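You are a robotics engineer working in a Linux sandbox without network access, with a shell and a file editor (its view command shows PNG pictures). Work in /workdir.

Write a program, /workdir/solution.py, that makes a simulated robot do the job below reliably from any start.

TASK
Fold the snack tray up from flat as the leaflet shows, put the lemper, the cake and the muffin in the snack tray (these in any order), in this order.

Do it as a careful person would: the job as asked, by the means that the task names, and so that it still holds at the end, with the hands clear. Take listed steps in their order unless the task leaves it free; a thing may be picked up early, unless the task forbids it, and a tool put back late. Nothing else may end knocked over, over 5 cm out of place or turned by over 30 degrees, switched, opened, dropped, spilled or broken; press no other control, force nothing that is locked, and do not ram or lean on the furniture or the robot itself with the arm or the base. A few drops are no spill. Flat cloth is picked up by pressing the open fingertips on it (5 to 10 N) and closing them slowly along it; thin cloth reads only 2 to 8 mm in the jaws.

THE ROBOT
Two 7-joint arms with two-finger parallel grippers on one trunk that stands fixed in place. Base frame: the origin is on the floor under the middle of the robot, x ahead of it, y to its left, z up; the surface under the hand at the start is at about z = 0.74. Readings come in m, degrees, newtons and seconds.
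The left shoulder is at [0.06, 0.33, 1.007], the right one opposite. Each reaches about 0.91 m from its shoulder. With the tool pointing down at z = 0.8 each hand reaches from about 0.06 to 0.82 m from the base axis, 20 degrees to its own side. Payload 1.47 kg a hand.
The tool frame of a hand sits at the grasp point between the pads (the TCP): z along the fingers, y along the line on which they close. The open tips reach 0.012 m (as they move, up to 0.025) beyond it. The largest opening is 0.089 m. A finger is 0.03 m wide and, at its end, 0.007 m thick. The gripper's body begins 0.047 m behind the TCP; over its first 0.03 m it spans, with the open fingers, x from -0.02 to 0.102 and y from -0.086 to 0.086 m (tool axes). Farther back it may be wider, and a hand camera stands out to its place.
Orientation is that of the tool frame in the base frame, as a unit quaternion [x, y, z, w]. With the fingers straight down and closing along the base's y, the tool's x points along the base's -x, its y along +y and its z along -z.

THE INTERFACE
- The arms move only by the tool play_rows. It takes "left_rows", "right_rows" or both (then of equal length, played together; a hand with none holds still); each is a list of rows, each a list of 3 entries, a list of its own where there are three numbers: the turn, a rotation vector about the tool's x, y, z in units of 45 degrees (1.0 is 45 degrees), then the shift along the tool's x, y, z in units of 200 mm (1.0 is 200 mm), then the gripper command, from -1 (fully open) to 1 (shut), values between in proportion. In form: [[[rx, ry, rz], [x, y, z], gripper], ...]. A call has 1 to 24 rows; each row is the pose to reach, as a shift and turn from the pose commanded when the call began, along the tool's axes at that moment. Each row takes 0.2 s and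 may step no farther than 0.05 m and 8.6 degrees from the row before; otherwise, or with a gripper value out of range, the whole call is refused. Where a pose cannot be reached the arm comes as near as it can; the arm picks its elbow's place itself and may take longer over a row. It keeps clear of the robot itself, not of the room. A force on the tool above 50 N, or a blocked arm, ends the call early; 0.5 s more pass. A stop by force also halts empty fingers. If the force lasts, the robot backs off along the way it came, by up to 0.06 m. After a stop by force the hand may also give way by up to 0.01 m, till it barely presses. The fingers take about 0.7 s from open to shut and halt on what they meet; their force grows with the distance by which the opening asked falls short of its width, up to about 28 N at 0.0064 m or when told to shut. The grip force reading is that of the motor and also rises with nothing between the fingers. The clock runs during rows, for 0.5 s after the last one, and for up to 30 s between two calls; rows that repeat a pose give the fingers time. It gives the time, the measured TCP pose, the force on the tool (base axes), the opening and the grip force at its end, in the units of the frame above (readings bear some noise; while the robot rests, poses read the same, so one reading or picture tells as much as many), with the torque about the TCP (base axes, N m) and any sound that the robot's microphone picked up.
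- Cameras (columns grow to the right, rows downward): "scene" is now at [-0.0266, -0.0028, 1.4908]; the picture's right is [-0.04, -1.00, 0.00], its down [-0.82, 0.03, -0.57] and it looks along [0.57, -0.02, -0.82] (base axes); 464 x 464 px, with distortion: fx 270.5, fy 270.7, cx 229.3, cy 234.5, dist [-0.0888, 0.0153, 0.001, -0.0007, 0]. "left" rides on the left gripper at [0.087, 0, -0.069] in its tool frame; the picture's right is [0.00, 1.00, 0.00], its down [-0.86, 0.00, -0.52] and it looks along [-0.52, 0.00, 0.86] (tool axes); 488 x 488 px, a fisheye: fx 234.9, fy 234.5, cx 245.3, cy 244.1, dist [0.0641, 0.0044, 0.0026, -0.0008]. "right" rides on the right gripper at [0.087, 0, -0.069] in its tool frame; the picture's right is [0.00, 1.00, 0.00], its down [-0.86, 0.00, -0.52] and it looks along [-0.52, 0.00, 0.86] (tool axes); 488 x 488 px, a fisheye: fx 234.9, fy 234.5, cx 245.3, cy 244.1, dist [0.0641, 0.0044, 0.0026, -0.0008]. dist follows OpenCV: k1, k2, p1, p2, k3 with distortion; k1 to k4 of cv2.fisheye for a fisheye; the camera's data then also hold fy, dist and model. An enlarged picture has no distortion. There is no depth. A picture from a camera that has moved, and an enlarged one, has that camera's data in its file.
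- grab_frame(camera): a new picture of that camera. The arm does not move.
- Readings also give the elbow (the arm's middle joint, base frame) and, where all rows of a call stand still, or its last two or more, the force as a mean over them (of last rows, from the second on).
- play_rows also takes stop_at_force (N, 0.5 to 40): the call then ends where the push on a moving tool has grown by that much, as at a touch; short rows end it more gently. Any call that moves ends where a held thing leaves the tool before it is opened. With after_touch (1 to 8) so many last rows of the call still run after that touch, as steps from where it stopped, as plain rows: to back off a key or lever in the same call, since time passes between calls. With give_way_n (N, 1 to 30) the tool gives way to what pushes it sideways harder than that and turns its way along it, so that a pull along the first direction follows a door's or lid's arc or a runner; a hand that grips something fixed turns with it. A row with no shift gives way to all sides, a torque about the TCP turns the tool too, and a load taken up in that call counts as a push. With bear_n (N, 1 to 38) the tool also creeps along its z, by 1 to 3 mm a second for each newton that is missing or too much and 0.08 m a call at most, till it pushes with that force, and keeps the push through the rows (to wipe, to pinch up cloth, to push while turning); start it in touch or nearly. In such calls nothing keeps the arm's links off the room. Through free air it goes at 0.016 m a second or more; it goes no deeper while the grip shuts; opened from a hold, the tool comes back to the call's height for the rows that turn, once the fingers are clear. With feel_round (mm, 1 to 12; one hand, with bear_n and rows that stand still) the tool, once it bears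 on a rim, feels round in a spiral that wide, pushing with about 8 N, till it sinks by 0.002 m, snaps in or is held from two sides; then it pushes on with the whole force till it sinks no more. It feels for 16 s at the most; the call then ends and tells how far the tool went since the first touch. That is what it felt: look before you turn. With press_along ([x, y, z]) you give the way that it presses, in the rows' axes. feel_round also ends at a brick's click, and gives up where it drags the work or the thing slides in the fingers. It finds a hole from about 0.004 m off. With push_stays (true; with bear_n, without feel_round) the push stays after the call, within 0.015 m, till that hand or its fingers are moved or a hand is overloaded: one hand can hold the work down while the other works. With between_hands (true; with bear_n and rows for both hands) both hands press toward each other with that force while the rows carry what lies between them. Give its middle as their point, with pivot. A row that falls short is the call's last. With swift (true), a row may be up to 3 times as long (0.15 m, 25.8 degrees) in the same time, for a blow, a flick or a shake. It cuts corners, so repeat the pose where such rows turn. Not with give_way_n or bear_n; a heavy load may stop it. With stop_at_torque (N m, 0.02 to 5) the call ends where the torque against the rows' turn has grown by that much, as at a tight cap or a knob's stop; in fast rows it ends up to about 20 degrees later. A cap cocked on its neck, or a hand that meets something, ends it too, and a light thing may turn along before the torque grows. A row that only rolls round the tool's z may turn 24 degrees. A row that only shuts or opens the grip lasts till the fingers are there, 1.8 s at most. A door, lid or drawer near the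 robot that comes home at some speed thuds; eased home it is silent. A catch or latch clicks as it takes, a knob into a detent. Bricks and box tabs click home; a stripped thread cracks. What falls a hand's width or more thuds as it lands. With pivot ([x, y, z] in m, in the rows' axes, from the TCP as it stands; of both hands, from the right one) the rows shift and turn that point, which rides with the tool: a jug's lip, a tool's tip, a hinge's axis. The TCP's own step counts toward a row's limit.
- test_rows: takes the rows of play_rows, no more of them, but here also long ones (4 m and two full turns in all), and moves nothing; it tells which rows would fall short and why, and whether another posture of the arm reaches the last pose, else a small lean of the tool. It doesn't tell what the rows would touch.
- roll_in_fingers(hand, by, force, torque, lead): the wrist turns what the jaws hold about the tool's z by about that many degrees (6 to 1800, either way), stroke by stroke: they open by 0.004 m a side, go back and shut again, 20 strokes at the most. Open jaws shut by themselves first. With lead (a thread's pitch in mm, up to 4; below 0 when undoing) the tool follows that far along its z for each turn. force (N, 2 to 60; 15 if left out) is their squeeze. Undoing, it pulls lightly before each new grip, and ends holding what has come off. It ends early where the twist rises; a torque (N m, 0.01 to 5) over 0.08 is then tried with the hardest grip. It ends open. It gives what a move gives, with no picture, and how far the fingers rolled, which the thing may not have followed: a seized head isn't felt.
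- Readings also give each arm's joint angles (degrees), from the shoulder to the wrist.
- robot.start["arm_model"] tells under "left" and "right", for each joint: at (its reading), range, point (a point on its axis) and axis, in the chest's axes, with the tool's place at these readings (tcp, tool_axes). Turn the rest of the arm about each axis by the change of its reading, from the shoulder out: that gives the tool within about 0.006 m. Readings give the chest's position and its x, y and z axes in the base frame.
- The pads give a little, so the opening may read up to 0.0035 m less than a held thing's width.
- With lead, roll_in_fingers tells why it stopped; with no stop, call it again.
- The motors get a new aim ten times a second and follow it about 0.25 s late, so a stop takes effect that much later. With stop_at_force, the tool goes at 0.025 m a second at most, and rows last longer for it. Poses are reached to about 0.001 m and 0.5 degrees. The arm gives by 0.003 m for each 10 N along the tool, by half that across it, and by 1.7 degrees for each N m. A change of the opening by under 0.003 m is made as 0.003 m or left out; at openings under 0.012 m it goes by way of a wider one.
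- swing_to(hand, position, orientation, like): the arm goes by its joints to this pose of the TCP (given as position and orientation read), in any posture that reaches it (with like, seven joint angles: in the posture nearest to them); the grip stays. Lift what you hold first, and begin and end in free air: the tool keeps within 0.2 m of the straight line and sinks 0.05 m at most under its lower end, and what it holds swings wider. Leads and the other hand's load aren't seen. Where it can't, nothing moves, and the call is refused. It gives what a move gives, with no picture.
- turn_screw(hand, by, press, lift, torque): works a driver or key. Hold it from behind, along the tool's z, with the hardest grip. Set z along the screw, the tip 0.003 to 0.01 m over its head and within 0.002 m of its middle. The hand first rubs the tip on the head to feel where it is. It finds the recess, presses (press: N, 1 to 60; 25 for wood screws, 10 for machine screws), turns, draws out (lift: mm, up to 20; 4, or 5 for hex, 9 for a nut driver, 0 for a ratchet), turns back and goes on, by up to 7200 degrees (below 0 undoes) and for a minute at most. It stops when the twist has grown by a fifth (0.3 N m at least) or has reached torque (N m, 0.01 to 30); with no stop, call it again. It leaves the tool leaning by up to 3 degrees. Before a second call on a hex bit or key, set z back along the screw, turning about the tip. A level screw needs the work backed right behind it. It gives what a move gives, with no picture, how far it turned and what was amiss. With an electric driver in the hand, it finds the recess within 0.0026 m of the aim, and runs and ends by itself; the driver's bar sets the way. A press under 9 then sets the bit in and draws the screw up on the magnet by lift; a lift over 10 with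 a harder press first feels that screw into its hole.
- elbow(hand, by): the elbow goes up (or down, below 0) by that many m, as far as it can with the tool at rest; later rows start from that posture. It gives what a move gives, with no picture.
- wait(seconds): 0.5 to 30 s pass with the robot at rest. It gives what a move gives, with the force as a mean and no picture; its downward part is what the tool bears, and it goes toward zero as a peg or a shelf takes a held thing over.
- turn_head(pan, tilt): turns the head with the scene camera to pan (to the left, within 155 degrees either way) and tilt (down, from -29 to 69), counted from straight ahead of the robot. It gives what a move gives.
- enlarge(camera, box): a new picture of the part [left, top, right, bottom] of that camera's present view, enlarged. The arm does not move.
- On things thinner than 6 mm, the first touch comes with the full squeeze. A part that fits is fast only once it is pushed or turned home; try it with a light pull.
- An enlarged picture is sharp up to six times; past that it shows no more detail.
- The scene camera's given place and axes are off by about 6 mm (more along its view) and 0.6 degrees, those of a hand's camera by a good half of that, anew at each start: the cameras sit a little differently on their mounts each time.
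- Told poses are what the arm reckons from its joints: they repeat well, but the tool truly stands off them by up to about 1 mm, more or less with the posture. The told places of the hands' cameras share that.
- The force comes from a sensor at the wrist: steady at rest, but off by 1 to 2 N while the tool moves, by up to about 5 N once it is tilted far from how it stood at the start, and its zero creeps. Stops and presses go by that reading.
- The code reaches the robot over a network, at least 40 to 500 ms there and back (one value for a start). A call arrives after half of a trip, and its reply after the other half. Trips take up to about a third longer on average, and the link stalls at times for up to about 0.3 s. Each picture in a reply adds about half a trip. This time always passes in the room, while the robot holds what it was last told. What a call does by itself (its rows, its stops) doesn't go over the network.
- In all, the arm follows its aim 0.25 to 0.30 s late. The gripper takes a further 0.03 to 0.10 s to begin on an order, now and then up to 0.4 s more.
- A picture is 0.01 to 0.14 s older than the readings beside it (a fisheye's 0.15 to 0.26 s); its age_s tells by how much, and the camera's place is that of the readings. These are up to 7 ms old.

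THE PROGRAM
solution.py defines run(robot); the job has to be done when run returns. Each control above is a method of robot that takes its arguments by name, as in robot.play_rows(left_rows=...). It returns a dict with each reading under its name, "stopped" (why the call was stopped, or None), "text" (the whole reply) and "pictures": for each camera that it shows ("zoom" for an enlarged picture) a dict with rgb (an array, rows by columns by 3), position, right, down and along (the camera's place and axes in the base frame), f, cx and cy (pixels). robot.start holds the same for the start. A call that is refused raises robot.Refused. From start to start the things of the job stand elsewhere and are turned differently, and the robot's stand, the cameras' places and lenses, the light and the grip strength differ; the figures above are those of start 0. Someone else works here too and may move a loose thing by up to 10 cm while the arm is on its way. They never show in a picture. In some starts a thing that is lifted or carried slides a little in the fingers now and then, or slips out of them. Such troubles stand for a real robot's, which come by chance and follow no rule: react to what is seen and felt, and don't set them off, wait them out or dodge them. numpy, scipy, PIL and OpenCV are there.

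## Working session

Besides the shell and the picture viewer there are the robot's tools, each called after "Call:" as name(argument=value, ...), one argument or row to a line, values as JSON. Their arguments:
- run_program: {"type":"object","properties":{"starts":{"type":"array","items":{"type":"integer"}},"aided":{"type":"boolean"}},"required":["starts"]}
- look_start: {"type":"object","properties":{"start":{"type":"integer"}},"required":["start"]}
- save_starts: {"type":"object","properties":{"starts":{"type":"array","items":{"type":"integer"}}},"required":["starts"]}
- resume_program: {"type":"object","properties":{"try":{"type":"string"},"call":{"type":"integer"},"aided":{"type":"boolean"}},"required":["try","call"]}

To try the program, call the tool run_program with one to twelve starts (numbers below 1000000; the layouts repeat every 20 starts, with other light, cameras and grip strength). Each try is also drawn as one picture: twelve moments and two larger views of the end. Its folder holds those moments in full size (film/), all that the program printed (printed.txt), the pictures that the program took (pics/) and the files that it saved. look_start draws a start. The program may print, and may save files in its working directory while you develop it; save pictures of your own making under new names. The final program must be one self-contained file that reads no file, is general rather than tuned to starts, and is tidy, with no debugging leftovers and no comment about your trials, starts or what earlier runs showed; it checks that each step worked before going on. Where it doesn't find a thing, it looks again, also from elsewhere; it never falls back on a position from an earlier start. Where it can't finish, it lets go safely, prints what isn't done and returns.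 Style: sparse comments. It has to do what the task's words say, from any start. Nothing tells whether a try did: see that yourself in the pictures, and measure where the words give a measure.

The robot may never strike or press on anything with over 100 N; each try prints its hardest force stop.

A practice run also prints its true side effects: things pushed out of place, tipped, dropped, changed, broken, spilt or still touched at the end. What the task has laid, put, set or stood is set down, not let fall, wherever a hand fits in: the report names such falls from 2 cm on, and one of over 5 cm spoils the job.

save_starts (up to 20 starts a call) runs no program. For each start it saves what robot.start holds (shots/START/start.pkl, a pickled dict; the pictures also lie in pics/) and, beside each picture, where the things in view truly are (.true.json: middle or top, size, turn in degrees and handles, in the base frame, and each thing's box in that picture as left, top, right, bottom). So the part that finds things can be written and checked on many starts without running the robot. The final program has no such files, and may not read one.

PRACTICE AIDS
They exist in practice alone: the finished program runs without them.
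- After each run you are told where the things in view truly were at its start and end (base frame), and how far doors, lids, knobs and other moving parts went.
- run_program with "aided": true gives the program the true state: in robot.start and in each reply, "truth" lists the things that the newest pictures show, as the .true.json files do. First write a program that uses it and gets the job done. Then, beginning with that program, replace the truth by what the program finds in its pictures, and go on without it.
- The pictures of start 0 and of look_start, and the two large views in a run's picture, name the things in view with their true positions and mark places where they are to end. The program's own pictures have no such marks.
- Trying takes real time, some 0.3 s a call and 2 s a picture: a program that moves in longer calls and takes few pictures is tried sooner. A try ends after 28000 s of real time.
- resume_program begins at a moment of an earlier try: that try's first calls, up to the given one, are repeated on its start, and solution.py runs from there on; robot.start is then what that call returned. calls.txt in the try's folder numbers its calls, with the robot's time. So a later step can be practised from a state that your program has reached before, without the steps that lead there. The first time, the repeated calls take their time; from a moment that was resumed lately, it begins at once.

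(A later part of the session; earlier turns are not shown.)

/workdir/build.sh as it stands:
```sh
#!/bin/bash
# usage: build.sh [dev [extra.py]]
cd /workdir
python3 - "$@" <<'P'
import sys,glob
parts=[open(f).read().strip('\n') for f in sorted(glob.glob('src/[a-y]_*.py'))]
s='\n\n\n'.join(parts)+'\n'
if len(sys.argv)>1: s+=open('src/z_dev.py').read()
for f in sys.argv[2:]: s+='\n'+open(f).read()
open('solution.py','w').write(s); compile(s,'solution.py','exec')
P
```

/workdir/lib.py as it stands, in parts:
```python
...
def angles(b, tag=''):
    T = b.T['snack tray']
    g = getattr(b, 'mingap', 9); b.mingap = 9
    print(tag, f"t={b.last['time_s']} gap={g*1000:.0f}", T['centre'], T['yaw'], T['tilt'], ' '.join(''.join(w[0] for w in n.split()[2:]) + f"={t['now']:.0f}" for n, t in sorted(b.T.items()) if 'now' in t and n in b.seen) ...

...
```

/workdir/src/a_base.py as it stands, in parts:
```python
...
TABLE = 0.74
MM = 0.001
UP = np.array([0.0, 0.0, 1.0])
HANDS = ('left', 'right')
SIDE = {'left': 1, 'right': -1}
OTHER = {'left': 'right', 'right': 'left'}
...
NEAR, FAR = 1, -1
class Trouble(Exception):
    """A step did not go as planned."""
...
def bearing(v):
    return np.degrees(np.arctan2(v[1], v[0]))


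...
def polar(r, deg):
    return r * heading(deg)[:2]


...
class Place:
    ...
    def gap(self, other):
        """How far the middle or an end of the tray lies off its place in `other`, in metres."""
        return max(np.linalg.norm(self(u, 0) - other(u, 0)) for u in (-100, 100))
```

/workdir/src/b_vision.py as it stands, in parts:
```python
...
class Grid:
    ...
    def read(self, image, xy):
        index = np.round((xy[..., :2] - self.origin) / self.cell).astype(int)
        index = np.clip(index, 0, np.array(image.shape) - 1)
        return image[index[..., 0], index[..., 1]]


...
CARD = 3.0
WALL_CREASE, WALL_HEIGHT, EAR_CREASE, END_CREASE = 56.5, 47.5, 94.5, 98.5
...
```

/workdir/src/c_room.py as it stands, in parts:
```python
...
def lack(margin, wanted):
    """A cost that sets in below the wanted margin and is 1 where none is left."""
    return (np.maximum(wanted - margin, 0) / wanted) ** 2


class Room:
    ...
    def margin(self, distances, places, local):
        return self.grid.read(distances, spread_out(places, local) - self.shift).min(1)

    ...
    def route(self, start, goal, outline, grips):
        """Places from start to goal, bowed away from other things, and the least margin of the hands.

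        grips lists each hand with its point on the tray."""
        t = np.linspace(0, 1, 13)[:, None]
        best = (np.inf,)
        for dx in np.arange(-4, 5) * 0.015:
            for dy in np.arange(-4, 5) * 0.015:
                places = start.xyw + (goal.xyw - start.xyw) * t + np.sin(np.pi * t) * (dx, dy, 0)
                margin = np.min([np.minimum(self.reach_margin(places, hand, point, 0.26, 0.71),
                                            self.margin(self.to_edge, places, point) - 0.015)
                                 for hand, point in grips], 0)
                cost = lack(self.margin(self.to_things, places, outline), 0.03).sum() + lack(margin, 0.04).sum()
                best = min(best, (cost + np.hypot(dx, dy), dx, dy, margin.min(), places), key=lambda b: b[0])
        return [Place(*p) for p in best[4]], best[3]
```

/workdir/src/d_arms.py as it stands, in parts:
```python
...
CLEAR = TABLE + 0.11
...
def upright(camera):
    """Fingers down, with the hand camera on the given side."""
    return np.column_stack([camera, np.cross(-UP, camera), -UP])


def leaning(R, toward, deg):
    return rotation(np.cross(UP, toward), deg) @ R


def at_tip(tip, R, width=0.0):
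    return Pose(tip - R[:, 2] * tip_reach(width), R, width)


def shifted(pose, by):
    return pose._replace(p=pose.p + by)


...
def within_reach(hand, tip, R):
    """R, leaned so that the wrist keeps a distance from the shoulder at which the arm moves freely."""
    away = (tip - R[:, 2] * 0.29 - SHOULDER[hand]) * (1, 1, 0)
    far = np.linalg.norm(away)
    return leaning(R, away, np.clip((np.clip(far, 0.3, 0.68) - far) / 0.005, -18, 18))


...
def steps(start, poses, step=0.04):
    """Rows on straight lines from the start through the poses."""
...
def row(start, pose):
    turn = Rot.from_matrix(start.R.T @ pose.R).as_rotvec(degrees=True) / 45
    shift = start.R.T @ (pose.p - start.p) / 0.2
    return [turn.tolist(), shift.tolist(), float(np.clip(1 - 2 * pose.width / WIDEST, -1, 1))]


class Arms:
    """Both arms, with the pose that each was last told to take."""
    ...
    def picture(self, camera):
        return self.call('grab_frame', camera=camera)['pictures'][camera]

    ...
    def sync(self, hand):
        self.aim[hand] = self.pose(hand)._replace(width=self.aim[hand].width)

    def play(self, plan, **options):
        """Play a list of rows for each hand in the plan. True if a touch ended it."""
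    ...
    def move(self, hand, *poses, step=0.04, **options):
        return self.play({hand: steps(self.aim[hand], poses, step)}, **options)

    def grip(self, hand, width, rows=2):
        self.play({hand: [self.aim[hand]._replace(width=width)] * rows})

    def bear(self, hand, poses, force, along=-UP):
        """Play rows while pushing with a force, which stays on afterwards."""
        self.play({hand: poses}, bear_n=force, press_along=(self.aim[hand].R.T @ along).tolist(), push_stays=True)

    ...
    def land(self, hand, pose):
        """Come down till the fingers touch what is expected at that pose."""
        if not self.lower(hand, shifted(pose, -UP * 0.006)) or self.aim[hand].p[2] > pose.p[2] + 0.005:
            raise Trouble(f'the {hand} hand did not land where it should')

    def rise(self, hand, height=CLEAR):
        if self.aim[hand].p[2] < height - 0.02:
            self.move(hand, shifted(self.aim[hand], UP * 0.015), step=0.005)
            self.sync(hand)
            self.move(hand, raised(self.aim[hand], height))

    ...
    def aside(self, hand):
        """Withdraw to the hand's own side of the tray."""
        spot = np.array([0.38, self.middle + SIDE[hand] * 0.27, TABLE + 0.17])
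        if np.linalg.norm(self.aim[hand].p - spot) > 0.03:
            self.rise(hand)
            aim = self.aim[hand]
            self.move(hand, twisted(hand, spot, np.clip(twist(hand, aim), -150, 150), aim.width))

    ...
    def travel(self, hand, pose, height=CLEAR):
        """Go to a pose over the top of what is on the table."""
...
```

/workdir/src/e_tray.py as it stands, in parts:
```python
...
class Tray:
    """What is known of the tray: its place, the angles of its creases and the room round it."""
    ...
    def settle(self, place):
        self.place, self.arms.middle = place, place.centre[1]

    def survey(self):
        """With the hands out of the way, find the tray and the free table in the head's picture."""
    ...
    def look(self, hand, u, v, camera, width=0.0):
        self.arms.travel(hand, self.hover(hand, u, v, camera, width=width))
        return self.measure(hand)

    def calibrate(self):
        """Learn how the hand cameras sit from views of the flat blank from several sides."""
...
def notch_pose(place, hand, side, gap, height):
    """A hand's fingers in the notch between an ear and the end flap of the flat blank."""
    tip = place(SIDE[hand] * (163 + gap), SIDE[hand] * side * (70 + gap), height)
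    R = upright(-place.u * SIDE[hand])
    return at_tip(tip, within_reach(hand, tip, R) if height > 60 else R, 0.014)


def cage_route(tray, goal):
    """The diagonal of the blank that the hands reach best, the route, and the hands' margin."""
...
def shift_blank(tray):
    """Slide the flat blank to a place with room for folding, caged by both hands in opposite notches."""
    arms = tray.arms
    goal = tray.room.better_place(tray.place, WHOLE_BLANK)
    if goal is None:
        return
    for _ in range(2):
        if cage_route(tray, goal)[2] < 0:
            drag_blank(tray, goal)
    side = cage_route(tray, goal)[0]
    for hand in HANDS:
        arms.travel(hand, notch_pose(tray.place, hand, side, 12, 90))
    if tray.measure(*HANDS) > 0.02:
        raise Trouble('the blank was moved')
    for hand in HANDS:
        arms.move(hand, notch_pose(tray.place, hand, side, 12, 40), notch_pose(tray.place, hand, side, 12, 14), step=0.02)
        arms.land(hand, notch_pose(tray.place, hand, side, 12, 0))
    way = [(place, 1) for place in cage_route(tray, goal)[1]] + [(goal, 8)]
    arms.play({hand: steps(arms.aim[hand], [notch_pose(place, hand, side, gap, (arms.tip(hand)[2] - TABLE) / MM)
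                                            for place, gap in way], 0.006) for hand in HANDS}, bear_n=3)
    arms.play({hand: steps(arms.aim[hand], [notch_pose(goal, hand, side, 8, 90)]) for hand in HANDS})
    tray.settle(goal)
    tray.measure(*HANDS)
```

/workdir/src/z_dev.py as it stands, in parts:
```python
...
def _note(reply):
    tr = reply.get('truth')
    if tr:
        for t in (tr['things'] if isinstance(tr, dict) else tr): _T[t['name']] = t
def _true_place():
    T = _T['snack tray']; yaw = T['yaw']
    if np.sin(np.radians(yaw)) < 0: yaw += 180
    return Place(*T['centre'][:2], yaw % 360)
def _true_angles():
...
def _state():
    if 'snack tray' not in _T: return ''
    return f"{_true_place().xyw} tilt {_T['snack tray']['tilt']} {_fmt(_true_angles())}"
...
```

```bash
cd /workdir && python3 - <<'E'
s=open('src/e_tray.py').read()
old=s[s.index("    way = [(place, 1) for place in cage_route"):s.index("    arms.play({hand: steps(arms.aim[hand], [notch_pose(goal")]
new='''    way = [(tray.place, 8), (tray.place, 4)] + [(place, 1) for place in cage_route(tray, goal)[1]] + [(goal, 8)] * 2
    arms.play({hand: [notch_pose(place, hand, side, gap, (arms.tip(hand)[2] - TABLE) / MM) for place, gap in way]
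               for hand in HANDS}, bear_n=3)
'''
s=s.replace(old,new)
open('src/e_tray.py','w').write(s)
s=open('src/c_room.py').read()
s=s.replace("t = np.linspace(0, 1, 13)[:, None]","t = np.linspace(0, 1, int(start.gap(goal) / 0.004) + 8)[:, None]")
s=s.replace("cost = lack(self.margin(self.to_things, places, outline), 0.03).sum() + lack(margin, 0.04).sum()\n                best = min(best, (cost + np.hypot(dx, dy)","cost = (lack(self.margin(self.to_things, places, outline), 0.03) + lack(margin, 0.04)).mean()\n                best = min(best, (13 * cost + np.hypot(dx, dy)")
open('src/c_room.py','w').write(s)
E
cat > src/f_fold.py <<'E'
# ---------------------------------------------------------------- folding

class Hinge:
    """One hand at a crease. Points are (a, z): millimetres outward from the crease and above it."""

    def __init__(self, arms, hand, origin, out, camera):
        self.arms, self.hand, self.origin, self.out, self.camera = arms, hand, origin, out, camera
        self.sign = np.sign(upright(camera)[:, 1] @ out)

    def pose(self, point, lean, width, offset, across=0):
        """Puts the fingertips' point that lies `offset` outward from their middle at `point`."""
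        R = leaning(upright(self.camera), self.out, lean)
        tip = self.origin + (self.out * point[0] + UP * point[1] + self.camera * across) * MM
        return at_tip(tip - R[:, 1] * self.sign * offset * MM, R, width * MM)

    def outer_pad(self, point, lean, width):
        return self.pose(point, lean, width, width / 2)

    def inner_pad(self, point, lean, width, across):
        return self.pose(point, lean, width, -width / 2, across)

    def knuckle(self, point, lean, width=0, across=0):
        """The back of the inner finger's tip."""
        return self.pose(point, lean, width, -width / 2 - 7, across)

    def pad_at(self, side):
        """Where the outer (1) or the inner (-1) pad's tip is."""
        pose = self.arms.pose(self.hand)
        d = self.arms.tip(self.hand) + pose.R[:, 1] * self.sign * side * pose.width / 2 - self.origin
        return np.array([d @ self.out, d[2]]) / MM

    def lift_edge(self, start, width, force, turns):
        """Press on a flat panel's edge and carry it up round the crease, so that it stays ajar."""
        arms, hand, lean = self.arms, self.hand, 7
        arms.travel(hand, self.outer_pad((start, 13), lean, width))
        arms.land(hand, self.outer_pad((start, -1.5), lean, width))
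        arms.bear(hand, [self.outer_pad((start, self.pad_at(1)[1]), lean, width)] * 7, min(force, 11), -self.out)
        sideways = np.cross(UP, self.out)
        for turn in turns:
            radius, angle = np.linalg.norm(self.pad_at(1)), bearing(self.pad_at(1))
            if not 40 < radius < 52:
                raise Trouble("the finger lost the card's edge")
            tilt = 2 if turn >= 8 and force > 10 else 0
            rows = [self.outer_pad(polar(radius, angle + turn * k), lean + tilt * k, width) for k in np.arange(1, 6) / 5]
            ease = (arms.aim[hand].p - rows[0].p) @ sideways + np.clip(arms.force(hand) @ sideways / 1200, -0.004, 0.004)
            a, z = polar(1, angle + turn * 0.6)
            arms.bear(hand, [shifted(pose, sideways * ease) for pose in rows], force, -self.out * a - UP * z)
            lean += tilt
        arms.move(hand, self.outer_pad(self.pad_at(1) + (16, 8), lean, width), self.outer_pad((61, 30), lean, width), step=0.004)
        arms.sync(hand)


class Hold:
    """One hand pressing the tray's floor to the table, braced against the push that is to come."""

    def __init__(self, tray, hand, point, camera, lean, force, brace):
        arms = self.arms = tray.arms
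        self.hand, self.force, self.shift = hand, force, np.zeros(3)
        arms.aside(OTHER[hand])
        pose = at_tip(tray.place(*point, CARD), leaning(upright(camera), tray.place.u * SIDE[hand], lean))
        pose = shifted(pose, UP * 0.0)
        arms.travel(hand, shifted(pose, UP * (0.06 if tray.angles else 0.014)))
        arms.land(hand, shifted(pose, UP * 0.004))
        arms.bear(hand, [arms.aim[hand]] * 6, force)
        for _ in range(2):
            by = (arms.force(hand) - brace) * (1, 1, 0) / 1500
            if np.linalg.norm(by) > MM:
                self.slide(by)

    def slide(self, by):
        aim = self.arms.aim[self.hand]
        self.arms.bear(self.hand, steps(aim, [shifted(aim, by)], 0.004) + [shifted(aim, by)] * 2, self.force)
        self.shift += by

    def release(self):
        if np.linalg.norm(self.shift) > MM:
            self.slide(-self.shift)
        self.arms.rise(self.hand)


def confirm(moved):
    if moved > 0.012:
        raise Trouble('the tray was moved')


def fold_wall(tray, side):
    """Raise a long wall and bend it far over, so that it springs back to upright."""
    arms, hand = tray.arms, 'right' if side == NEAR else 'left'
    end, crease = SIDE[hand], ('wall', side)
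    out = tray.place.v * side
    hold = Hold(tray, OTHER[hand], (-5 * end, -15 * side), -out, 22, 32, -out * 9.5)
    confirm(tray.look(hand, 40 * end, 80 * side, tray.place.u * end, 0.035))
    place = tray.place

    def hinge_at(u):
        return Hinge(arms, hand, place(u * end, WALL_CREASE * side, CARD / 2), place.v * side, place.u * end)

    hinge_at(15).lift_edge(54, 35, 16, (0, 4, 5, 5, 6, 8, 10, 12))
    hinge = hinge_at(65)
    arms.play({hand: steps(arms.aim[hand], [hinge.knuckle((60, 40), 20)] * 2)})
    arms.move(hand, hinge.knuckle((56, 9), 20), step=0.01)
    arc = [(44, a, 20) for a in (12, 20, 30, 40, 50)] + [(40, a, 20) for a in range(60, 121, 10)]
    arms.move(hand, *[hinge.knuckle(polar(r, a), lean) for r, a, lean in arc + [(41, 130, 16), (42, 140, 12), (42, 150, 8)]],
              step=0.007)
    for force in (16, 24, 28):
        inward = hinge.out * np.clip(-33 - hinge.pad_at(1)[0], -4, 4) * MM
        arms.bear(hand, [shifted(arms.aim[hand], inward)] * 5, force)
    arms.move(hand, *[hinge.knuckle(polar(38, a), 10) for a in range(160, 79, -10)],
              hinge.knuckle((15, 37), 15), hinge.knuckle((20, 80), 15))
    tray.angles.update({crease: 90, ('ear', 1, side): -41, ('ear', -1, side): -41})
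    tray.look(hand, 80 * end, 60 * side, place.u * end)
    arms.aside(hand)
    hold.release()


EAR_PATH = [(42, -20), (48, -5), (48, 10), (35, 24), (16, 31), (2, 36), (-7, 34), (-15, 27)]


def fold_ears(tray, hand):
    """Sweep both ears of one end inward with the shut fingers, far past square."""
    arms, end = tray.arms, SIDE[hand]
    out = tray.place.u * end
    hold = Hold(tray, OTHER[hand], (-45 * end, 0), -out, 22, 28, out * 3)
    confirm(tray.look(hand, 110 * end, 0, out))
    place = tray.place
    for side in (NEAR, FAR):
        def peg(outward, inward, z=12):
            tip = place((EAR_CREASE + outward) * end, (WALL_CREASE - inward) * side, z)
            return at_tip(tip, within_reach(hand, tip, upright(place.u * end)))

        arms.travel(hand, peg(28, -58))
        arms.move(hand, *[peg(*point) for point in EAR_PATH], step=0.008)
        arms.move(hand, peg(2, 36), peg(16, 31), peg(36, 30), peg(36, 30, 70), step=0.015)
        tray.angles.update({('ear', end, side): 75, ('wall', side): 85})
    tray.look(hand, 110 * end, 0, out)
    arms.aside(hand)
    hold.release()


def roll_end(hinge):
    """Stand the end flap up, bend it over the ears and push its inner wall down. It ends between the fingers."""
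    arms, hand = hinge.arms, hinge.hand
    arms.move(hand, hinge.knuckle(polar(116, 15), 20))
    arms.move(hand, hinge.knuckle(polar(108, 4), 20), step=0.01)
    arc = [(95, 5), (90, 9)] + [(88, a) for a in range(16, 105, 8)]
    arms.move(hand, *[hinge.knuckle(polar(*point), 20) for point in arc], step=0.013)
    for point, *grip in (((-27, 82), 19, 28, 5), ((-33, 72), 17, 56, 15), ((-36, 62), 15, 56, 25), ((-37, 55), 15, 56, 31)):
        arms.move(hand, hinge.knuckle(point, *grip), step=0.004)
    for point, lean, width in (((-30, 46), 14, 52), ((-29, 42), 10, 32), ((-28, 30), 5, 30),
                               ((-25, 20), 0, 26.5), ((-18, 15), 0, 19.5), ((-11, 13), 0, 12.5)):
        arms.move(hand, hinge.inner_pad(point, lean, width, 31), step=0.004)
        if np.linalg.norm(arms.force(hand)) > 25:
            raise Trouble('the end flap jammed')


def lock_end(hinge):
    """While one hand works the inner wall to and fro, the other presses the wall's top till both tabs click."""
    arms, hand, helper = hinge.arms, hinge.hand, OTHER[hinge.hand]
    R = leaning(upright(-hinge.camera), -hinge.camera, 27)
    over = hinge.origin + hinge.out * ((arms.pose(hand).p - hinge.origin) @ hinge.out)
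    pose = at_tip(over - hinge.camera * 0.047 + UP * 0.06 - R[:, 0] * 0.015, R)
    arms.travel(helper, shifted(pose, UP * 0.02 - hinge.out * 0.06 - hinge.camera * 0.01), CLEAR + 0.01)
    arms.move(helper, pose, step=0.015)

    def press(force):
        ease = np.clip(arms.force(helper) * (1, 1, 0) / 1300, -0.004, 0.004)
        arms.bear(helper, [shifted(arms.aim[helper], ease)] * 4, force)

    press(8)
    for force in (12, 20, 28, 35):
        for width in (0, 0.014):
            if arms.clicks < 2:
                press(force)
            if arms.clicks < 2:
                arms.grip(hand, width, 3)
    press(20)
    arms.rise(helper)
    arms.aside(helper)
    arms.grip(hand, 0.028, 3)
    arms.rise(hand)
    if arms.clicks < 2:
        raise Trouble('the tabs did not click home')


def fold_end(tray, hand):
    arms, end = tray.arms, SIDE[hand]
    out = tray.place.u * end
    hold = Hold(tray, OTHER[hand], (-45 * end, 0), -out, 8 if ('outer', -end) in tray.angles else 22, 28, out * 3)
    confirm(tray.look(hand, 160 * end, 0, -tray.place.v * end, 0.03))
    place = tray.place

    def hinge_at(u):
        return Hinge(arms, hand, place(u * end, 0, CARD / 2), place.u * end, -place.v * end)

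    hinge_at(150).lift_edge(57, 30, 8, (5, 6, 8, 12, 12, 10))
    arms.clicks = 0
    roll_end(hinge_at(END_CREASE))
    hold.release()
    lock_end(hinge_at(END_CREASE))
    tray.angles.update({(name, end): 90 for name in ('outer', 'top', 'inner')})
    tray.angles.update({crease: 89 for side in (NEAR, FAR) for crease in (('ear', end, side), ('wall', side))})
    tray.look(hand, 60 * end, 0, -place.v * end, 0.028)
E
cat > e.py <<'E'
def run(robot):
    arms=Arms(robot); tray=Tray(arms)
    try:
        tray.survey(); shift_blank(tray); tray.calibrate()
        fold_wall(tray,NEAR); fold_wall(tray,FAR); fold_ears(tray,'left'); fold_ears(tray,'right')
        fold_end(tray,'right'); fold_end(tray,'left')
    except Trouble as e: print('TROUBLE',e)
E
./build.sh dev e.py
cat > tr.sh <<'E'
#!/bin/bash
# tr.sh RUN [from [to]] : compact trace
f=$(ls -d /workdir/runs/$1*/ | head -1)trace.txt
awk -v a=${2:-0} -v b=${3:-99999} '/^#/{n=substr($1,2)+0} n>=a && n<=b' $f | sed -E 's/ tilt 0//; s/\[ +/[/g; s/ +\]/]/g; s/  +/ /g; s/STOP row [0-9]+ \([a-z]+ hand\): the force on the tool changed.*/TOUCH/; s/STOP row [0-9]+ \([a-z]+ hand\): the held thing.*/LEFT/; s/-0([\/ ])/0\1/g; s/fold_//; s/, /,/g; s/ g[0-9.]+ F/ F/g'
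E
chmod +x tr.sh
```

```text
(no output)
```

Call:
run_program(
  starts=[13],
  aided=true,
)

```text
start 13: the program ran to its end; ended at 96 s after 57 calls; force stops 0; side effects: st box is still touched; picture: runs/044_start13/film.png
truly, at the start (base frame, m): snack tray middle [0.474, 0.124, 0.741], turned -105.0 degrees; lemper middle [0.638, -0.244, 0.766], turned 146.0 degrees; snack tray inside top [0.478, 0.123, 0.743], turned -105.0 degrees; cake middle [0.572, -0.202, 0.765], turned 61.0 degrees; muffin middle [0.507, -0.161, 0.767], turned 58.0 degrees; snack tray front wall middle [0.396, 0.145, 0.741], turned to -0.0 degrees (shut 90.0, open 0.0); snack tray left front ear middle [0.428, 0.26, 0.741], turned to -0.0 degrees (shut 90.0, open 0.0); snack tray left outer wall middle [0.505, 0.243, 0.741], turned to 0.0 degrees (shut 90.0, open 0.0); snack tray back wall middle [0.552, 0.104, 0.741], turned to -0.0 degrees (shut 90.0, open 0.0); snack tray left wall top middle [0.512, 0.269, 0.741], turned to -0.0 degrees (shut 90.0, open 0.0); snack tray right front ear middle [0.367, 0.029, 0.741], turned to 0.0 degrees (shut 90.0, open 0.0); snack tray right outer wall middle [0.443, 0.006, 0.741], turned to 0.0 degrees (shut 90.0, open 0.0); snack tray left back ear middle [0.581, 0.22, 0.741], turned to 0.0 degrees (shut 90.0, open 0.0); snack tray left inner wall middle [0.519, 0.295, 0.741], turned to -0.0 degrees (shut 90.0, open 0.0); snack tray right wall top middle [0.436, -0.021, 0.741], turned to -0.0 degrees (shut 90.0, open 0.0); snack tray right back ear middle [0.521, -0.011, 0.741], turned to -0.0 degrees (shut 90.0, open 0.0)
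truly, at the end (base frame, m): snack tray middle [0.441, 0.141, 0.741], turned -89.0 degrees; snack tray inside top [0.445, 0.141, 0.743], turned -89.0 degrees; cake middle [0.572, -0.202, 0.765], turned 61.0 degrees; muffin middle [0.507, -0.161, 0.767], turned 58.0 degrees; snack tray back wall middle [0.522, 0.142, 0.742], turned to 0.0 degrees (shut 90.0, open 0.0); snack tray front wall middle [0.36, 0.14, 0.742], turned to 0.0 degrees (shut 90.0, open 0.0); snack tray left outer wall middle [0.439, 0.263, 0.742], turned to 0.0 degrees (shut 90.0, open 0.0); snack tray left back ear middle [0.519, 0.261, 0.742], turned to 0.0 degrees (shut 90.0, open 0.0); snack tray left wall top middle [0.439, 0.291, 0.742], turned to 0.0 degrees (shut 90.0, open 0.0); snack tray right outer wall middle [0.443, 0.018, 0.742], turned to 0.0 degrees (shut 90.0, open 0.0); snack tray left front ear middle [0.36, 0.259, 0.742], turned to 0.0 degrees (shut 90.0, open 0.0); snack tray right front ear middle [0.363, 0.02, 0.742], turned to 0.0 degrees (shut 90.0, open 0.0); snack tray right back ear middle [0.522, 0.023, 0.742], turned to 0.0 degrees (shut 90.0, open 0.0); snack tray left inner wall middle [0.439, 0.318, 0.742], turned to 0.0 degrees (shut 90.0, open 0.0); snack tray right wall top middle [0.443, -0.009, 0.742], turned to -0.0 degrees (shut 90.0, open 0.0); snack tray right inner wall middle [0.443, -0.036, 0.742], turned to -0.0 degrees (shut 90.0, open 0.0)
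truly, parts that move: snack tray front wall turns from 90 (shut) to 0 (open) degrees: -0 at the start, -0 to -0 on the way, 0 at the end; snack tray left front ear turns from 90 (shut) to 0 (open) degrees: -0 at the start, -0 to -0 on the way, 0 at the end; snack tray left outer wall turns from 90 (shut) to 0 (open) degrees: 0 at the start, 0 to 0 on the way, 0 at the end; snack tray back wall turns from 90 (shut) to 0 (open) degrees: -0 at the start, -0 to -0 on the way, 0 at the end; snack tray left wall top turns from 90 (shut) to 0 (open) degrees: -0 at the start, -0 to -0 on the way, 0 at the end; snack tray right front ear turns from 90 (shut) to 0 (open) degrees: 0 at the start, 0 to 0 on the way, 0 at the end; snack tray right outer wall turns from 90 (shut) to 0 (open) degrees: 0 at the start, 0 to 0 on the way, 0 at the end; snack tray left back ear turns from 90 (shut) to 0 (open) degrees: 0 at the start, 0 to 0 on the way, 0 at the end
TROUBLE the right arm fell short
```

```bash
cd /workdir; ./tr.sh 044 | grep -E "FIT|MOUNT|STOP|SHORT|HEARD|REFUS|^#2[0-9] " | cut -c1-250; ./tr.sh 044 | tail -5
```

```text
 FIT @5 err [3.2 3.] 0.2 agree 0.99 moved 1.0 seen W 0/0 L 0/0 0/0/0 R 0/0 0/0/0 | [0.474 0.124 75.] W 0/0 L 0/0 0/0/0 R 0/0 0/0/-0
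 FIT @8 err [-3.6 2.2] 0.8 agree 1.00 moved 7.1 seen W 0/0 L 0/0 0/0/0 R 0/0 0/0/0 | [0.474 0.124 75.] W 0/0 L 0/0 0/0/0 R 0/0 0/0/-0
 FIT @14 err [-2.1 1.] 0.7 agree 0.91 moved 2.2 seen W 0/0 L 0/0 0/0/0 R 0/0 0/0/0 | [0.474 0.124 75.] W 0/0 L 0/0 0/0/0 R 0/0 0/0/-0
#20 39.2 shift_blank L [171.5 -76.5 0.5] w13.7 F[-0.6,-0.7,3.4] q[-12,18,14,132,-8,30,-82] R [-168.2 84. 0.4] w13.7 F[0.9,1.3,2.5] q[4,18,40,138,-24,30,-28] | [0.44 0.141 91.] W 0/0 L 0/0 0/0/0 R 0/0 0/0/-0
#21 40.6 shift_blank L [169.6 -77.2 89.9] w14.0 F[0.2,-0.1,0.4] q[-14,6,16,130,-3,44,-85] R [-169.1 86.5 88.9] w13.7 F[0.2,0.2,-0.2] q[-4,1,49,136,-1,43,-44] | [0.44 0.141 91.] W 0/0 L 0/0 0/0/0 R 0/0 0/0/-0
 FIT @25 err [-2.1 0.5] -0.0 agree 0.96 moved 6.1 seen W 0/0 L 0/0 0/0/0 R 0/0 0/0/0 | [0.44 0.141 91.] W 0/0 L 0/0 0/0/0 R 0/0 0/0/-0
#26 45.4 calibrate.aside L [268.5 56. 144.] w14.0 F[0.5,0.2,0.2] q[-20,-24,6,150,3,54,-90] | [0.44 0.141 91.] W 0/0 L 0/0 0/0/0 R 0/0 0/0/-0
#27 46.7 calibrate.aside R [-271.4 65.4 144.4] w13.7 F[0.3,-0.3,-0.5] q[-7,-18,38,141,13,54,-55] | [0.44 0.141 91.] W 0/0 L 0/0 0/0/0 R 0/0 0/0/-0
#28 49.4 calibrate R [-52.4 1.6 125.3] w0.0 F[0.0,0.0,-0.1] q[11,29,43,100,-23,60,-28] | [0.44 0.141 91.] W 0/0 L 0/0 0/0/0 R 0/0 0/0/-0
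 MOUNTS err [1. -0.2] 0.2 [0.4402 0.142 91.2279] agree 0.96 {'left': [-1.07,1.88,2.17,-0.22,0.03,-0.0],'right': [-0.22,-0.48,-1.89,0.08,0.11,-0.32]}
 FIT @56 err [1. 0.7] 0.1 agree 0.91 moved 0.3 seen W 0/0 L 0/0 0/0/0 R 0/0 0/0/0 | [0.441 0.141 91.] W 0/0 L 0/0 0/0/0 R 0/0 0/0/-0
#57 96.0 wall.lift_edge.travel R [-36.4 83.5 101.7] w34.7 F[-0.2,0.1,-0.3] q[39,18,18,113,-8,50,151] | [0.441 0.141 91.] W 0/0 L 0/0 0/0/0 R 0/0 0/0/0 SHORT arm can: row 1 (row 1: the arm would meet the other arm; short by 0.031 m and 6.0 degrees)
#52 89.6 wall.__init__.slide.bear L [6. -14.6 3.4] w0.0 F[6.3,-1.2,32.7] q[8,14,12,141,50,24,-26] | [0.441 0.141 91.] W 0/0 L 0/0 0/0/0 R 0/0 0/0/-0
#53 90.9 wall.__init__.slide.bear L [6.1 -14.6 3.6] w0.0 F[10.8,-0.2,30.7] q[8,14,12,141,50,23,-26] | [0.441 0.141 91.] W 0/0 L 0/0 0/0/0 R 0/0 0/0/-0
#54 93.5 wall.look.travel R [-39.1 82. 104.2] w34.7 F[-0.2,0.0,-0.2] q[38,18,18,113,-7,51,149] | [0.441 0.141 91.] W 0/0 L 0/0 0/0/0 R 0/0 0/0/-0
 FIT @56 err [1. 0.7] 0.1 agree 0.91 moved 0.3 seen W 0/0 L 0/0 0/0/0 R 0/0 0/0/0 | [0.441 0.141 91.] W 0/0 L 0/0 0/0/0 R 0/0 0/0/-0
#57 96.0 wall.lift_edge.travel R [-36.4 83.5 101.7] w34.7 F[-0.2,0.1,-0.3] q[39,18,18,113,-8,50,151] | [0.441 0.141 91.] W 0/0 L 0/0 0/0/0 R 0/0 0/0/0 SHORT arm can: row 1 (row 1: the arm would meet the other arm; short by 0.031 m and 6.0 degrees)
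```

```bash
cd /workdir && cat >> src/z_dev.py <<'E'
def resumed(robot, angles=None):
    _note(robot.start); arms = Arms(robot); tray = Tray(arms); tray.settle(_true_place())
    for h in HANDS:
        if arms.aim[h].width < 0.003: arms.aim[h] = arms.aim[h]._replace(width=0.0)
    tray.angles = {k: v for k, v in _true_angles().items() if abs(v) > 5}
    return arms, tray
E
cat > e.py <<'E'
def run(robot):
    arms,tray=resumed(robot); place=tray.place
    def probe():
        h=Hinge(arms,'right',place(-15,WALL_CREASE,1.5),place.v,-place.u)
        for z in (0,40,80):
            for ln in (7,):
                way=steps(arms.aim['right'],[shifted(h.outer_pad((54 if z==0 else 30,z),ln,35),-place.u*0.04)]); n=len(way)
                way+=[shifted(way[-1],place.u*0.005*k) for k in range(1,25-n)]
                t=robot.test_rows(right_rows=[row(arms.aim['right'],p) for p in way])['text']
                m=re.search(r'row (\d+)',t); print(z, 'margin mm', (int(m[1])-n)*5-40 if m else 'free', t[:0], arms.reading['left_joint angles'], arms.reading['left_elbow'])
    arms.move('right',shifted(arms.aim['right'],-place.u*0.05))
    probe()
    tip=arms.tip('left')+UP*0.01
    for ln,back in ((28,0),(28,6),(34,0)):
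        arms.move('left',at_tip(tip,leaning(leaning(upright(-place.v),place.u,ln),-place.v,back))); print(ln,back); probe()
E
./build.sh dev e.py
```

```text
(no output)
```

Call:
resume_program(
  try="044_start13",
  call=56,
  aided=true,
)

```text
start 13: the program ran to its end; ended at 101 s after 16 calls; force stops 0; side effects: st box is still touched; picture: runs/045_start13/film.png
truly, at the start (base frame, m): snack tray middle [0.474, 0.124, 0.741], turned -105.0 degrees; lemper middle [0.638, -0.244, 0.766], turned 146.0 degrees; snack tray inside top [0.478, 0.123, 0.743], turned -105.0 degrees; cake middle [0.572, -0.202, 0.765], turned 61.0 degrees; muffin middle [0.507, -0.161, 0.767], turned 58.0 degrees; snack tray front wall middle [0.396, 0.145, 0.741], turned to -0.0 degrees (shut 90.0, open 0.0); snack tray left front ear middle [0.428, 0.26, 0.741], turned to -0.0 degrees (shut 90.0, open 0.0); snack tray left outer wall middle [0.505, 0.243, 0.741], turned to 0.0 degrees (shut 90.0, open 0.0); snack tray back wall middle [0.552, 0.104, 0.741], turned to -0.0 degrees (shut 90.0, open 0.0); snack tray left wall top middle [0.512, 0.269, 0.741], turned to -0.0 degrees (shut 90.0, open 0.0); snack tray right front ear middle [0.367, 0.029, 0.741], turned to 0.0 degrees (shut 90.0, open 0.0); snack tray right outer wall middle [0.443, 0.006, 0.741], turned to 0.0 degrees (shut 90.0, open 0.0); snack tray left back ear middle [0.581, 0.22, 0.741], turned to 0.0 degrees (shut 90.0, open 0.0); snack tray left inner wall middle [0.519, 0.295, 0.741], turned to -0.0 degrees (shut 90.0, open 0.0); snack tray right wall top middle [0.436, -0.021, 0.741], turned to -0.0 degrees (shut 90.0, open 0.0); snack tray right back ear middle [0.521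, -0.011, 0.741], turned to -0.0 degrees (shut 90.0, open 0.0)
truly, at the end (base frame, m): snack tray middle [0.434, 0.142, 0.741], turned -90.0 degrees; lemper middle [0.638, -0.244, 0.766], turned 146.0 degrees; snack tray inside top [0.438, 0.142, 0.743], turned -90.0 degrees; cake middle [0.572, -0.202, 0.765], turned 61.0 degrees; muffin middle [0.507, -0.161, 0.767], turned 58.0 degrees; snack tray back wall middle [0.514, 0.142, 0.742], turned to 0.0 degrees (shut 90.0, open 0.0); snack tray front wall middle [0.353, 0.142, 0.742], turned to 0.0 degrees (shut 90.0, open 0.0); snack tray left outer wall middle [0.433, 0.264, 0.742], turned to 0.0 degrees (shut 90.0, open 0.0); snack tray left back ear middle [0.513, 0.262, 0.742], turned to 0.0 degrees (shut 90.0, open 0.0); snack tray right front ear middle [0.355, 0.022, 0.742], turned to 0.1 degrees (shut 90.0, open 0.0); snack tray left wall top middle [0.433, 0.292, 0.742], turned to 0.0 degrees (shut 90.0, open 0.0); snack tray left front ear middle [0.354, 0.261, 0.742], turned to 0.0 degrees (shut 90.0, open 0.0); snack tray right outer wall middle [0.434, 0.019, 0.742], turned to 0.0 degrees (shut 90.0, open 0.0); snack tray right back ear middle [0.513, 0.023, 0.742], turned to 0.0 degrees (shut 90.0, open 0.0); snack tray right wall top middle [0.434, -0.008, 0.742], turned to -0.0 degrees (shut 90.0, open 0.0); snack tray left inner wall middle [0.433, 0.319, 0.742], turned to 0.0 degrees (shut 90.0, open 0.0)
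truly, parts that move: snack tray front wall turns from 90 (shut) to 0 (open) degrees: -0 at the start, -0 to -0 on the way, 0 at the end; snack tray left front ear turns from 90 (shut) to 0 (open) degrees: -0 at the start, -0 to -0 on the way, 0 at the end; snack tray left outer wall turns from 90 (shut) to 0 (open) degrees: 0 at the start, 0 to 0 on the way, 0 at the end; snack tray back wall turns from 90 (shut) to 0 (open) degrees: -0 at the start, -0 to -0 on the way, 0 at the end; snack tray left wall top turns from 90 (shut) to 0 (open) degrees: -0 at the start, -0 to -0 on the way, 0 at the end; snack tray right front ear turns from 90 (shut) to 0 (open) degrees: 0 at the start, 0 to 0.1 on the way, 0.1 at the end; snack tray right outer wall turns from 90 (shut) to 0 (open) degrees: 0 at the start, 0 to 0 on the way, 0 at the end; snack tray left back ear turns from 90 (shut) to 0 (open) degrees: 0 at the start, 0 to 0 on the way, 0 at the end
0 margin mm 35  [7.5, 13.7, 11.9, 141.2, 50.6, 23.7, -26.3] [0.1769, 0.3038, 1.2801]
40 margin mm 5  [7.5, 13.7, 11.9, 141.2, 50.6, 23.7, -26.3] [0.1769, 0.3038, 1.2801]
80 margin mm 0  [7.5, 13.7, 11.9, 141.2, 50.6, 23.7, -26.3] [0.1769, 0.3038, 1.2801]
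28 0
0 margin mm free  [3.4, 14.1, 12.8, 140.6, 55.4, 29.3, -33.2] [0.1798, 0.3109, 1.2791]
40 margin mm 40  [3.4, 14.1, 12.8, 140.6, 55.4, 29.3, -33.2] [0.1798, 0.3109, 1.2791]
80 margin mm 35  [3.4, 14.1, 12.8, 140.6, 55.4, 29.3, -33.2] [0.1798, 0.3109, 1.2791]
28 6
0 margin mm free  [3.8, 16.1, 10.2, 136.8, 47.6, 36.0, -25.1] [0.1902, 0.3118, 1.2741]
40 margin mm 70  [3.8, 16.1, 10.2, 136.8, 47.6, 36.0, -25.1] [0.1902, 0.3118, 1.2741]
80 margin mm 60  [3.8, 16.1, 10.2, 136.8, 47.6, 36.0, -25.1] [0.1902, 0.3118, 1.2741]
34 0
0 margin mm free  [-1.0, 15.4, 13.9, 140.1, 62.5, 33.6, -42.7] [0.1869, 0.3201, 1.276]
40 margin mm 70  [-1.0, 15.4, 13.9, 140.1, 62.5, 33.6, -42.7] [0.1869, 0.3201, 1.276]
80 margin mm 55  [-1.0, 15.4, 13.9, 140.1, 62.5, 33.6, -42.7] [0.1869, 0.3201, 1.276]
```

```bash
cd /workdir && sed -i 's/-out, 22, 32, -out \* 9.5/-out, 27, 32, -out * 9.5/; /pose = shifted(pose, UP \* 0.0)$/d' src/f_fold.py && cat > full.py <<'E'
def run(robot):
    arms=Arms(robot); tray=Tray(arms)
    try:
        tray.survey(); shift_blank(tray); tray.calibrate()
        fold_wall(tray,NEAR); fold_wall(tray,FAR); fold_ears(tray,'left'); fold_ears(tray,'right')
        fold_end(tray,'right'); fold_end(tray,'left')
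    except Trouble as e: print('TROUBLE',e)
E
./build.sh dev full.py
```

```text
(no output)
```

Call:
run_program(
  starts=[13],
  aided=true,
)

```text
start 13: the program ran to its end; ended at 98 s after 59 calls; force stops 0; side effects: st box is still touched; st box front is still touched; picture: runs/046_start13/film.png
truly, at the start (base frame, m): snack tray middle [0.474, 0.124, 0.741], turned -105.0 degrees; lemper middle [0.638, -0.244, 0.766], turned 146.0 degrees; snack tray inside top [0.478, 0.123, 0.743], turned -105.0 degrees; cake middle [0.572, -0.202, 0.765], turned 61.0 degrees; muffin middle [0.507, -0.161, 0.767], turned 58.0 degrees; snack tray front wall middle [0.396, 0.145, 0.741], turned to -0.0 degrees (shut 90.0, open 0.0); snack tray left front ear middle [0.428, 0.26, 0.741], turned to -0.0 degrees (shut 90.0, open 0.0); snack tray left outer wall middle [0.505, 0.243, 0.741], turned to 0.0 degrees (shut 90.0, open 0.0); snack tray back wall middle [0.552, 0.104, 0.741], turned to -0.0 degrees (shut 90.0, open 0.0); snack tray left wall top middle [0.512, 0.269, 0.741], turned to -0.0 degrees (shut 90.0, open 0.0); snack tray right front ear middle [0.367, 0.029, 0.741], turned to 0.0 degrees (shut 90.0, open 0.0); snack tray right outer wall middle [0.443, 0.006, 0.741], turned to 0.0 degrees (shut 90.0, open 0.0); snack tray left back ear middle [0.581, 0.22, 0.741], turned to 0.0 degrees (shut 90.0, open 0.0); snack tray left inner wall middle [0.519, 0.295, 0.741], turned to -0.0 degrees (shut 90.0, open 0.0); snack tray right wall top middle [0.436, -0.021, 0.741], turned to -0.0 degrees (shut 90.0, open 0.0); snack tray right back ear middle [0.521, -0.011, 0.741], turned to -0.0 degrees (shut 90.0, open 0.0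)
truly, at the end (base frame, m): snack tray middle [0.447, 0.151, 0.741], turned -91.0 degrees; snack tray inside top [0.451, 0.151, 0.743], turned -91.0 degrees; muffin middle [0.507, -0.161, 0.767], turned 58.0 degrees; snack tray front wall middle [0.367, 0.152, 0.741], turned to -0.0 degrees (shut 90.0, open 0.0); snack tray back wall middle [0.528, 0.15, 0.742], turned to 0.0 degrees (shut 90.0, open 0.0); snack tray left outer wall middle [0.449, 0.274, 0.742], turned to 0.0 degrees (shut 90.0, open 0.0); snack tray right front ear middle [0.366, 0.033, 0.742], turned to 0.0 degrees (shut 90.0, open 0.0); snack tray left back ear middle [0.528, 0.27, 0.742], turned to 0.0 degrees (shut 90.0, open 0.0); snack tray left wall top middle [0.449, 0.301, 0.742], turned to 0.0 degrees (shut 90.0, open 0.0); snack tray left front ear middle [0.37, 0.272, 0.742], turned to 0.0 degrees (shut 90.0, open 0.0); snack tray right outer wall middle [0.446, 0.029, 0.742], turned to 0.0 degrees (shut 90.0, open 0.0); snack tray right back ear middle [0.525, 0.031, 0.742], turned to 0.0 degrees (shut 90.0, open 0.0); snack tray right wall top middle [0.445, 0.001, 0.742], turned to -0.0 degrees (shut 90.0, open 0.0); snack tray left inner wall middle [0.45, 0.328, 0.742], turned to 0.0 degrees (shut 90.0, open 0.0); snack tray right inner wall middle [0.445, -0.025, 0.742], turned to -0.0 degrees (shut 90.0, open 0.0); tray leaflet middle [0.745, 0.269, 0.873], turned -76.0 degrees
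truly, parts that move: snack tray front wall turns from 90 (shut) to 0 (open) degrees: -0 at the start, -0 to -0 on the way, -0 at the end; snack tray left front ear turns from 90 (shut) to 0 (open) degrees: -0 at the start, -0 to -0 on the way, 0 at the end; snack tray left outer wall turns from 90 (shut) to 0 (open) degrees: 0 at the start, 0 to 0 on the way, 0 at the end; snack tray back wall turns from 90 (shut) to 0 (open) degrees: -0 at the start, -0 to -0 on the way, 0 at the end; snack tray left wall top turns from 90 (shut) to 0 (open) degrees: -0 at the start, -0 to -0 on the way, 0 at the end; snack tray right front ear turns from 90 (shut) to 0 (open) degrees: 0 at the start, 0 to 0 on the way, 0 at the end; snack tray right outer wall turns from 90 (shut) to 0 (open) degrees: 0 at the start, 0 to 0 on the way, 0 at the end; snack tray left back ear turns from 90 (shut) to 0 (open) degrees: 0 at the start, 0 to 0 on the way, 0 at the end
TROUBLE the finger lost the card's edge
```

```bash
cd /workdir; ./tr.sh 046 48 | grep -E "FIT|MOUNT|STOP|SHORT|HEARD|REFUS" | cut -c1-250; ./tr.sh 046 | tail -5
```

```text
 FIT @56 err [1.5 0.4] 0.5 agree 0.94 moved 0.6 seen W 0/0 L 0/0 0/0/0 R 0/0 0/0/0 | [0.447 0.151 89.] W 0/0 L 0/0 0/0/0 R 0/0 0/0/-0
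#54 90.0 wall.look.travel R [-38.7 80.7 104.4] w34.7 F[0.0,0.2,-0.1] q[41,20,16,109,-7,52,151] | [0.447 0.151 89.] W 0/0 L 0/0 0/0/0 R 0/0 0/0/-0
 FIT @56 err [1.5 0.4] 0.5 agree 0.94 moved 0.6 seen W 0/0 L 0/0 0/0/0 R 0/0 0/0/0 | [0.447 0.151 89.] W 0/0 L 0/0 0/0/0 R 0/0 0/0/-0
#57 93.5 wall.lift_edge.travel R [-14.8 94.5 15.3] w34.7 F[-0.2,-0.1,-0.3] q[49,29,12,112,-19,37,165] | [0.447 0.151 89.] W 0/0 L 0/0 0/0/0 R 0/0 0/0/-0
#58 95.5 wall.lift_edge.land.lower R [-14.3 94.2 3.1] w34.7 F[-0.1,0.1,-0.1] q[49,31,11,112,-20,36,165] | [0.447 0.151 89.] W 0/0 L 0/0 0/0/0 R 0/0 0/0/0 TOUCH
#59 97.5 wall.lift_edge.bear R [-12.4 73.1 5.5] w35.5 F[-3.1,-0.1,4.7] q[48,32,11,109,-19,37,162] | [0.447 0.151 89.] W 0/0 L 0/0 0/0/0 R 0/0 0/0/-0
```

```bash
cd /workdir && cat > e.py <<'E'
def run(robot):
    arms,tray=resumed(robot); place=tray.place; hand='right'
    arms.aim[hand]=arms.aim[hand]._replace(width=0.035)
    h=Hinge(arms,hand,place(-15,WALL_CREASE,1.5),place.v,-place.u)
    z=h.pad_at(1)[1]; print(h.pad_at(1), arms.pose(hand).R, arms.force('left'))
    for a in (52,50,49,48,47,46,45,44,43,42,40):
        arms.move(hand,h.outer_pad((a,z),7,35)); print(a,h.pad_at(1),arms.force(hand),arms.reading['right_moment'],arms.pose(hand).width,_state())
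        if a==46: arms.picture('right')
E
./build.sh dev e.py
```

```text
(no output)
```

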